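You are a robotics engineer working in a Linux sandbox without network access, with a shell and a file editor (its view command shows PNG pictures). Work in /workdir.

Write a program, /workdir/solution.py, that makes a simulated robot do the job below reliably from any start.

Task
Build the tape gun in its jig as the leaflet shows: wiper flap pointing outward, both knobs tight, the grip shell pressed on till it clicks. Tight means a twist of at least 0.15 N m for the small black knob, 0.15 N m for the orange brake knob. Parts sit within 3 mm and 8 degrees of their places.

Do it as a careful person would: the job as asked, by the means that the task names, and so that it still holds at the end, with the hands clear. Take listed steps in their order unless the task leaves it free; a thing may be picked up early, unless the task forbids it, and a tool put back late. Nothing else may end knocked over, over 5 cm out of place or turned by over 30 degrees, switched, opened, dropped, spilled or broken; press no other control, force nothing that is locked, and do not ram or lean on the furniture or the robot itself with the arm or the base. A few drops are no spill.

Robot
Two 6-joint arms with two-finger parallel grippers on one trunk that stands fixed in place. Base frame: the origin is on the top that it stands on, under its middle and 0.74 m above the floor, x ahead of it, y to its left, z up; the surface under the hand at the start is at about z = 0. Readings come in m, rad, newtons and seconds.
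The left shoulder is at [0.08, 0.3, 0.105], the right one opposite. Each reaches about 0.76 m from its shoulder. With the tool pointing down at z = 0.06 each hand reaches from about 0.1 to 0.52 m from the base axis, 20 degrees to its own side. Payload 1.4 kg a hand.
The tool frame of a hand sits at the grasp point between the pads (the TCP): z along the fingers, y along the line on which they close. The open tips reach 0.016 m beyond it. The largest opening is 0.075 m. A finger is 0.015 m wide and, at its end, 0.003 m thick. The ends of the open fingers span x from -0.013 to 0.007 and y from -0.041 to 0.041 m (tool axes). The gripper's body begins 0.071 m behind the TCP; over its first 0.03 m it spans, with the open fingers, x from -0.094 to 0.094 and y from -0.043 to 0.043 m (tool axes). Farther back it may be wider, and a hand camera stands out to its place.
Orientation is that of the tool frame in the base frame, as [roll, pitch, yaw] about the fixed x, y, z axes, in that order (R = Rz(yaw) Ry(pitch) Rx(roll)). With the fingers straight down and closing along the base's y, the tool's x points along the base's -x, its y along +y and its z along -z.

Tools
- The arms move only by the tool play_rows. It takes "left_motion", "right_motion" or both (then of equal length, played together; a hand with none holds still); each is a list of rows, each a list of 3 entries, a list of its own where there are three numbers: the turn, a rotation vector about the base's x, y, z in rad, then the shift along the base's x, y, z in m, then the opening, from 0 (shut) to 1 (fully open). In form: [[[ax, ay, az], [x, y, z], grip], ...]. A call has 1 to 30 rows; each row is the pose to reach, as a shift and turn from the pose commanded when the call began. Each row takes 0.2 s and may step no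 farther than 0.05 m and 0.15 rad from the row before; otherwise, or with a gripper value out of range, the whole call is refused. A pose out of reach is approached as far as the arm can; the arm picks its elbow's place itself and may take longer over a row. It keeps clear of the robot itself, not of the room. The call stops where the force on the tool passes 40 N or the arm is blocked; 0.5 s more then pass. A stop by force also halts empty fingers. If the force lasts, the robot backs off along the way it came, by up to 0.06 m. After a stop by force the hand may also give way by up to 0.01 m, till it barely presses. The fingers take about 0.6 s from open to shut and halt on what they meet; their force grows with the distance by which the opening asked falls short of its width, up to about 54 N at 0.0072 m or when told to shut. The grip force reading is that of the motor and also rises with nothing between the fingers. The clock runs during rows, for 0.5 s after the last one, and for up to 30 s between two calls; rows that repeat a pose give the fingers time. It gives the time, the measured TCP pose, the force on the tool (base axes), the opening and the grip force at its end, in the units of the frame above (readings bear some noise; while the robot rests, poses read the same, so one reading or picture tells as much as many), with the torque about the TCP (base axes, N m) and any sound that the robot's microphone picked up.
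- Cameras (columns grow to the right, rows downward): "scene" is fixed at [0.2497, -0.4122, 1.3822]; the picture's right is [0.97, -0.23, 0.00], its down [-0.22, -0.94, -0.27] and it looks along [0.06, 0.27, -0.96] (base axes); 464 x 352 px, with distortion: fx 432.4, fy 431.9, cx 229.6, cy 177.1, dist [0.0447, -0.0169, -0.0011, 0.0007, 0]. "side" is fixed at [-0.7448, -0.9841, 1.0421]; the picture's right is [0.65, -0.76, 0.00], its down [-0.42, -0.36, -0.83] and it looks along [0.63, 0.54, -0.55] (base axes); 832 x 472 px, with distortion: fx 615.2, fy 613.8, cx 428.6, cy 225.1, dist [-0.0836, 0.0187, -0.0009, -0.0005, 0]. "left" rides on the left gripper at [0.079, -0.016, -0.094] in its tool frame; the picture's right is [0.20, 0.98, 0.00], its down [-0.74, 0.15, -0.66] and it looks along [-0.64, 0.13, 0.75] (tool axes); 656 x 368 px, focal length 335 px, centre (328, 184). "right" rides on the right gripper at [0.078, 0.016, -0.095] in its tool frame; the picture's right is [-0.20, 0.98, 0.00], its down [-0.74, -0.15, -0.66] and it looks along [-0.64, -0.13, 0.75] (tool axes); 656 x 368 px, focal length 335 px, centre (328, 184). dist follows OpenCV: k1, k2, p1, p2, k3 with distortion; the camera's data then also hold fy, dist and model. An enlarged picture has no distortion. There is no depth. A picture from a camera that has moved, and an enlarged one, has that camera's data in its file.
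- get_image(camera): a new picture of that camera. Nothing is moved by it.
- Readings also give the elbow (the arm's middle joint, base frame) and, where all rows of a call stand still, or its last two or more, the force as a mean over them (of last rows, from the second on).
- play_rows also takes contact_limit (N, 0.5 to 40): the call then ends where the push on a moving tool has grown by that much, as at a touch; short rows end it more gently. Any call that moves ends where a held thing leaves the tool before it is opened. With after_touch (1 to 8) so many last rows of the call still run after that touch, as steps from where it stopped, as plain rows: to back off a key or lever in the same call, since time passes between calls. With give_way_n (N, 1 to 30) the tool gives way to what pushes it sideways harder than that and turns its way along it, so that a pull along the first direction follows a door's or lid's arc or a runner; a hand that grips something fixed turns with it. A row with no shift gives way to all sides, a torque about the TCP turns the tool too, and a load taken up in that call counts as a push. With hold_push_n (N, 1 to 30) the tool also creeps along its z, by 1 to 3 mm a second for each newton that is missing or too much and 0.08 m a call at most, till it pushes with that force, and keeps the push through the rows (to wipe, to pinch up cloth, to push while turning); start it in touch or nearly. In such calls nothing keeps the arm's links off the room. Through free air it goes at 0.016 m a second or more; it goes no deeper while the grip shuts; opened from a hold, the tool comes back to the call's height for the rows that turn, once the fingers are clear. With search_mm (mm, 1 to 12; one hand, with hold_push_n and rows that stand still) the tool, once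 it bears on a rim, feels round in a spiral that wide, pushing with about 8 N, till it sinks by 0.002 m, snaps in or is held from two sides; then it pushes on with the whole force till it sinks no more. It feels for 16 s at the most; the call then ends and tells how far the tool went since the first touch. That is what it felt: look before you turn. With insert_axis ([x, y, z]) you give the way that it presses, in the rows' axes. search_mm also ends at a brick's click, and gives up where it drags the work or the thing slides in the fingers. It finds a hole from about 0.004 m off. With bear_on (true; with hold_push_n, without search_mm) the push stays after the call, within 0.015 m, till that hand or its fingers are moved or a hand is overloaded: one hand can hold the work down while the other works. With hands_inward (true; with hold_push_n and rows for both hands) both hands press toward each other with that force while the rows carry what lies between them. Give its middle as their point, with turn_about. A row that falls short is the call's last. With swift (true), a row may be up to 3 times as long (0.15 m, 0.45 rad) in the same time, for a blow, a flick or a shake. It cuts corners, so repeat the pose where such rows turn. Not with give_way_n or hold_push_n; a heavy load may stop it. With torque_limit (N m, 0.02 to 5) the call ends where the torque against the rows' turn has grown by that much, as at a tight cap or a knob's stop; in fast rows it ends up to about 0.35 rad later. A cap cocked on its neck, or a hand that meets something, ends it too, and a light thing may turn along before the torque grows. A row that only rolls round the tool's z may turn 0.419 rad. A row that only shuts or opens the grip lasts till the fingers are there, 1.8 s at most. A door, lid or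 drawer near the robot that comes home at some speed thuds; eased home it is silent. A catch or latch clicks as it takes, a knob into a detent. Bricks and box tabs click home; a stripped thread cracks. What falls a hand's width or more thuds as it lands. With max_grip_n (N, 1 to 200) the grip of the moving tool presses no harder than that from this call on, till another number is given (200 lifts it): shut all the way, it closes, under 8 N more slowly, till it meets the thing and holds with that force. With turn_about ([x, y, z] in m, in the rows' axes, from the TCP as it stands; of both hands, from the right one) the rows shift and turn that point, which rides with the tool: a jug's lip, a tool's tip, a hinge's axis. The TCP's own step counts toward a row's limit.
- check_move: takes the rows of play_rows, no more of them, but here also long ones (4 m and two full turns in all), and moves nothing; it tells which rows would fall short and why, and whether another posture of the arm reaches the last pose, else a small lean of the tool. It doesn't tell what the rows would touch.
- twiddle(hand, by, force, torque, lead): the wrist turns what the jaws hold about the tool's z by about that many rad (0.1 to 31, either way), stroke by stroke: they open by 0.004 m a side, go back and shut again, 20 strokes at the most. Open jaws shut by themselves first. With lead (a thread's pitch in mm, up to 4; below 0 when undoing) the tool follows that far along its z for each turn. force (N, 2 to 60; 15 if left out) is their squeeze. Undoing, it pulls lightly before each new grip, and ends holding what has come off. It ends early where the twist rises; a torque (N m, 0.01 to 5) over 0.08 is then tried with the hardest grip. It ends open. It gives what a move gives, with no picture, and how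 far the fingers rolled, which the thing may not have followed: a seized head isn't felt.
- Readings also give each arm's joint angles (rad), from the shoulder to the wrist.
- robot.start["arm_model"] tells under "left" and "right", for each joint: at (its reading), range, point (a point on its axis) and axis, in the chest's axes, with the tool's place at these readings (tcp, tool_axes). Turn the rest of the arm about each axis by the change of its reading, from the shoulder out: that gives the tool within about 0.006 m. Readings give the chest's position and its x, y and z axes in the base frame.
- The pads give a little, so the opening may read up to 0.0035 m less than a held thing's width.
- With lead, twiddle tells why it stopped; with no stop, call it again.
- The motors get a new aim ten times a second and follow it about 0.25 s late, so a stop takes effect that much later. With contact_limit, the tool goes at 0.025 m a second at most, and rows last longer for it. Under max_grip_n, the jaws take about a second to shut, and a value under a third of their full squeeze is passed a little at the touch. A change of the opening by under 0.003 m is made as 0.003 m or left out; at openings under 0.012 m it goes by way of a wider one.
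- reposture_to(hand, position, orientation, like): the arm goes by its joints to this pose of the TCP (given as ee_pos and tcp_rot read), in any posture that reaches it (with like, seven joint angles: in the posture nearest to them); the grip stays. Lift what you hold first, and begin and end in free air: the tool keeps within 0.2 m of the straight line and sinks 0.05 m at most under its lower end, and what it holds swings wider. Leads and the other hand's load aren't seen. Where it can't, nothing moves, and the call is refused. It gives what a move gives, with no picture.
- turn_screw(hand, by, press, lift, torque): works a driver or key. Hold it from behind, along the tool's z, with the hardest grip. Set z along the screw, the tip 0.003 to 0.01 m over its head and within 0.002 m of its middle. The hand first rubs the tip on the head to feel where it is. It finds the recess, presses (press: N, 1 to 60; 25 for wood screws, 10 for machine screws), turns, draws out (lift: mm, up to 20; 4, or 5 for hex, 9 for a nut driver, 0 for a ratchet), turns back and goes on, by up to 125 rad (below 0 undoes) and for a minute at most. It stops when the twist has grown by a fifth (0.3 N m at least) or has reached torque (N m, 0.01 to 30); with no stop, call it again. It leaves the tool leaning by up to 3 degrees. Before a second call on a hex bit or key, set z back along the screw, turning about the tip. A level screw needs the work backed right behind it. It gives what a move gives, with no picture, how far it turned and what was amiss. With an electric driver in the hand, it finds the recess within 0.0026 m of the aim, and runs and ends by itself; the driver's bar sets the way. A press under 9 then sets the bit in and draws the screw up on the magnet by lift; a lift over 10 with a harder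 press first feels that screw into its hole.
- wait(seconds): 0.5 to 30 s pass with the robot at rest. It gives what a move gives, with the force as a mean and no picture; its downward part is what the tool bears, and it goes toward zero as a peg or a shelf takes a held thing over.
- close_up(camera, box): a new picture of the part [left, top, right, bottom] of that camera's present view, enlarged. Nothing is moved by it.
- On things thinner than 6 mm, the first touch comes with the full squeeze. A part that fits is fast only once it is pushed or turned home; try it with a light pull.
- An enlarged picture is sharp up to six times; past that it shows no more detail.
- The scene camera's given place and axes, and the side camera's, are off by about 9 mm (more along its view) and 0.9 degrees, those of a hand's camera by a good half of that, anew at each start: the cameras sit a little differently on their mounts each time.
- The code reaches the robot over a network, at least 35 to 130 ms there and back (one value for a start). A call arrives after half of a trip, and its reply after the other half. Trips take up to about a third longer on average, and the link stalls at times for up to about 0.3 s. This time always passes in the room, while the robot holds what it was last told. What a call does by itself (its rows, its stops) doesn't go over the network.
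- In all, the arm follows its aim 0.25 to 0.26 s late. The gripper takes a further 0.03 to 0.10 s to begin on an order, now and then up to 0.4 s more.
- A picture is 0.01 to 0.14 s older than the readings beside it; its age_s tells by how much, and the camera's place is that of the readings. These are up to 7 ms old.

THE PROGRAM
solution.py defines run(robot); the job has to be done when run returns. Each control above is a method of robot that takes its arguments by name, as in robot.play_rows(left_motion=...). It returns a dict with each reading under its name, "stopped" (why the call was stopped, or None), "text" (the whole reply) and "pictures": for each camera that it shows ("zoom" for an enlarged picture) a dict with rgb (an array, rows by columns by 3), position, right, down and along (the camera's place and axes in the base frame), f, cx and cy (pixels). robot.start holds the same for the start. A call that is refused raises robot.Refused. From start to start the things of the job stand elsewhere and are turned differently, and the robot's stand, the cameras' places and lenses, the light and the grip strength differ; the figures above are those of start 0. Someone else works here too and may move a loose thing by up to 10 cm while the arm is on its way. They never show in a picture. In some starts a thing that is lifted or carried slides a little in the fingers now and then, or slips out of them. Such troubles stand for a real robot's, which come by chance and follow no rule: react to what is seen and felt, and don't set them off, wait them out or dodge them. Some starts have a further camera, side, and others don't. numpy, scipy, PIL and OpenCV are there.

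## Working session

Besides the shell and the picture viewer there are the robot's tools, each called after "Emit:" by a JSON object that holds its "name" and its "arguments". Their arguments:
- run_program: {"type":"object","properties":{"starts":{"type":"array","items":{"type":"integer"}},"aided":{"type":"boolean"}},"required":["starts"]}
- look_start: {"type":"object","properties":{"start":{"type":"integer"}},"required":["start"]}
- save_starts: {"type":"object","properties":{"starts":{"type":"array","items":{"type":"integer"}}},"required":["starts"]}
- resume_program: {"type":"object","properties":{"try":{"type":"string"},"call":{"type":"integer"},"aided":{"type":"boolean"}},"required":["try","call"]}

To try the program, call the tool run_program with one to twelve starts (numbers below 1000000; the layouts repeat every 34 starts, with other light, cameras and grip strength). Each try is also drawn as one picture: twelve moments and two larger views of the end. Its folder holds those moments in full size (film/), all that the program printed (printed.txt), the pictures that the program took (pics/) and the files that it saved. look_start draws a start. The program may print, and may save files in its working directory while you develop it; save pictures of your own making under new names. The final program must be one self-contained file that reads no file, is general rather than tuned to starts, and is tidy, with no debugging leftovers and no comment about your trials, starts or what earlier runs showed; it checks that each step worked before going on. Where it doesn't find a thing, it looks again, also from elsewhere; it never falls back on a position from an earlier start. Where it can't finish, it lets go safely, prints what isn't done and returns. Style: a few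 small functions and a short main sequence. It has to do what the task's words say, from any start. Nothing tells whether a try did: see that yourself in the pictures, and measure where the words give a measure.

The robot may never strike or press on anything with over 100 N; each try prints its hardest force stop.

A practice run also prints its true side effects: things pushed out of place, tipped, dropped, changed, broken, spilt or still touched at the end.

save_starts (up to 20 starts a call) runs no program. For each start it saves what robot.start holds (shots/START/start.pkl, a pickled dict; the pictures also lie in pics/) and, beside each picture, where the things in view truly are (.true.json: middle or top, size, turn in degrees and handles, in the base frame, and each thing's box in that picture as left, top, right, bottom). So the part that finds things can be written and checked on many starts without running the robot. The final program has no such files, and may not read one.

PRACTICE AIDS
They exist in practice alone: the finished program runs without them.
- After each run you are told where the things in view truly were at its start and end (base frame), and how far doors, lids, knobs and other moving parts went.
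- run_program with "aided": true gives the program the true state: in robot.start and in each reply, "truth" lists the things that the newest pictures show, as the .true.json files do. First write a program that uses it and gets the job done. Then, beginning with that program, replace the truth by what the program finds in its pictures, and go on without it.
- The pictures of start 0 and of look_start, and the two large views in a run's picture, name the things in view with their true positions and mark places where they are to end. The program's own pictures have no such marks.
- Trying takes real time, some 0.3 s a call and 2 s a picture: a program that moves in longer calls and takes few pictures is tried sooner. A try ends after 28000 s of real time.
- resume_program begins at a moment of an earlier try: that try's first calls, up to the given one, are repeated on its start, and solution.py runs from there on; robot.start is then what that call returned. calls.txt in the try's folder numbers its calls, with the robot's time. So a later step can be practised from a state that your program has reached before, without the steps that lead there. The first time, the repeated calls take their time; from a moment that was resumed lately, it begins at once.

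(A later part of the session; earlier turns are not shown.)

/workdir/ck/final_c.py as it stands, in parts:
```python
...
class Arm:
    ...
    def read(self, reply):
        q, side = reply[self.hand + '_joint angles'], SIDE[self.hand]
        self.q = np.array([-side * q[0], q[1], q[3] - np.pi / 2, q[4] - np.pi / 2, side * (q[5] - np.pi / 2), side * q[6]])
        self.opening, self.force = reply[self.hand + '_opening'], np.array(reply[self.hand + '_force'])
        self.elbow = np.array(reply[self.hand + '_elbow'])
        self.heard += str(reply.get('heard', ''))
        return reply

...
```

View /workdir/runs/047_start840661/film.png

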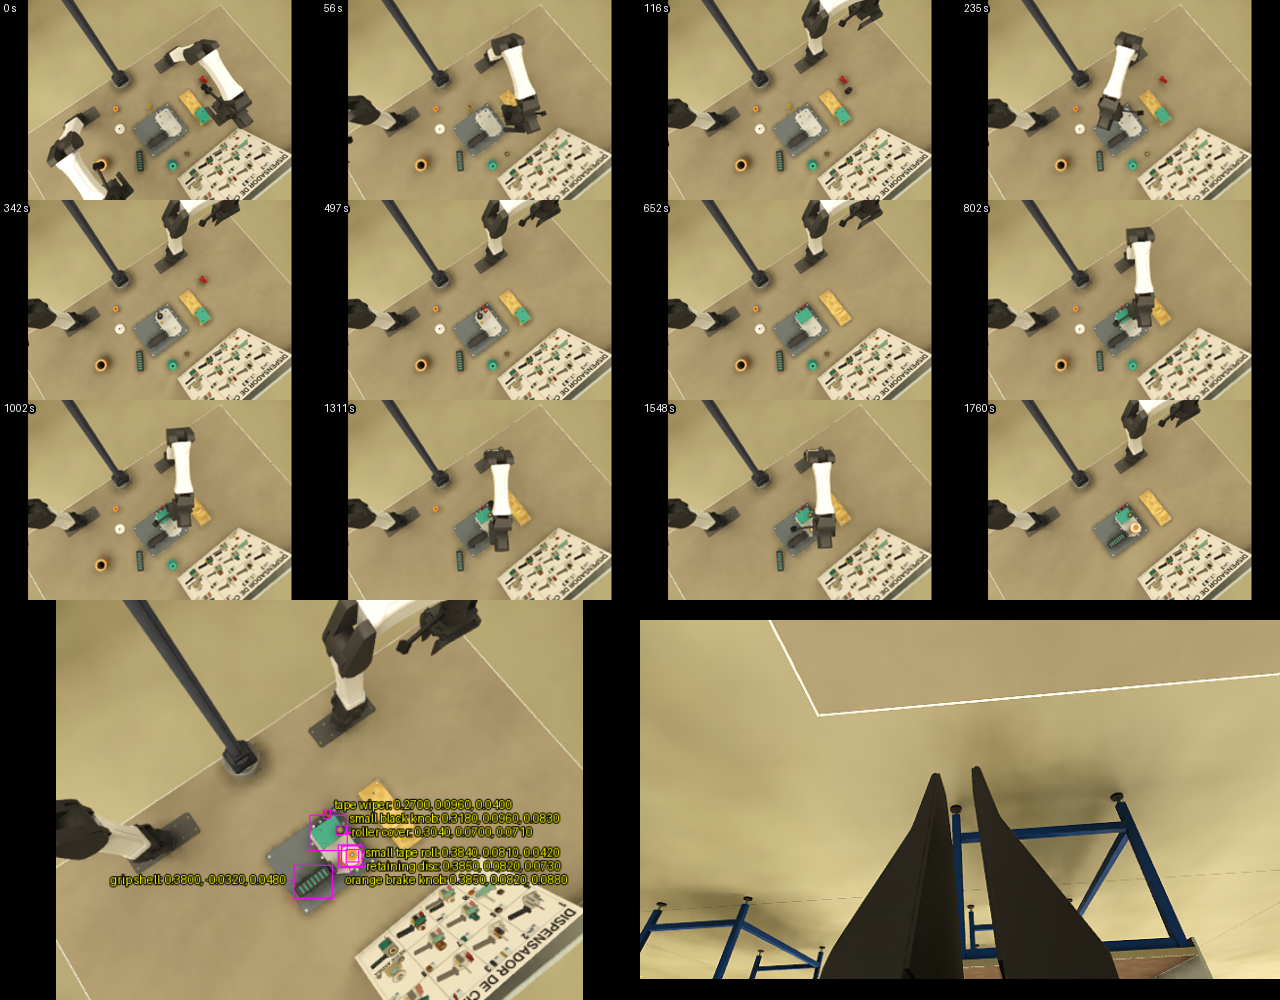

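```bash
cd /workdir && cmp solution.py ck/final_c.py && echo identical && python3 -c "import ast;ast.parse(open('solution.py').read());print('parses')" && wc -l solution.py && grep -nE "open\(|pickle|truth|imwrite|np\.load|np\.save" solution.py; ls runs | tail -5
```

```text
identical
parses
1935 solution.py
047_start655208
047_start731902
047_start840661
047_start88417
047_start913377
```

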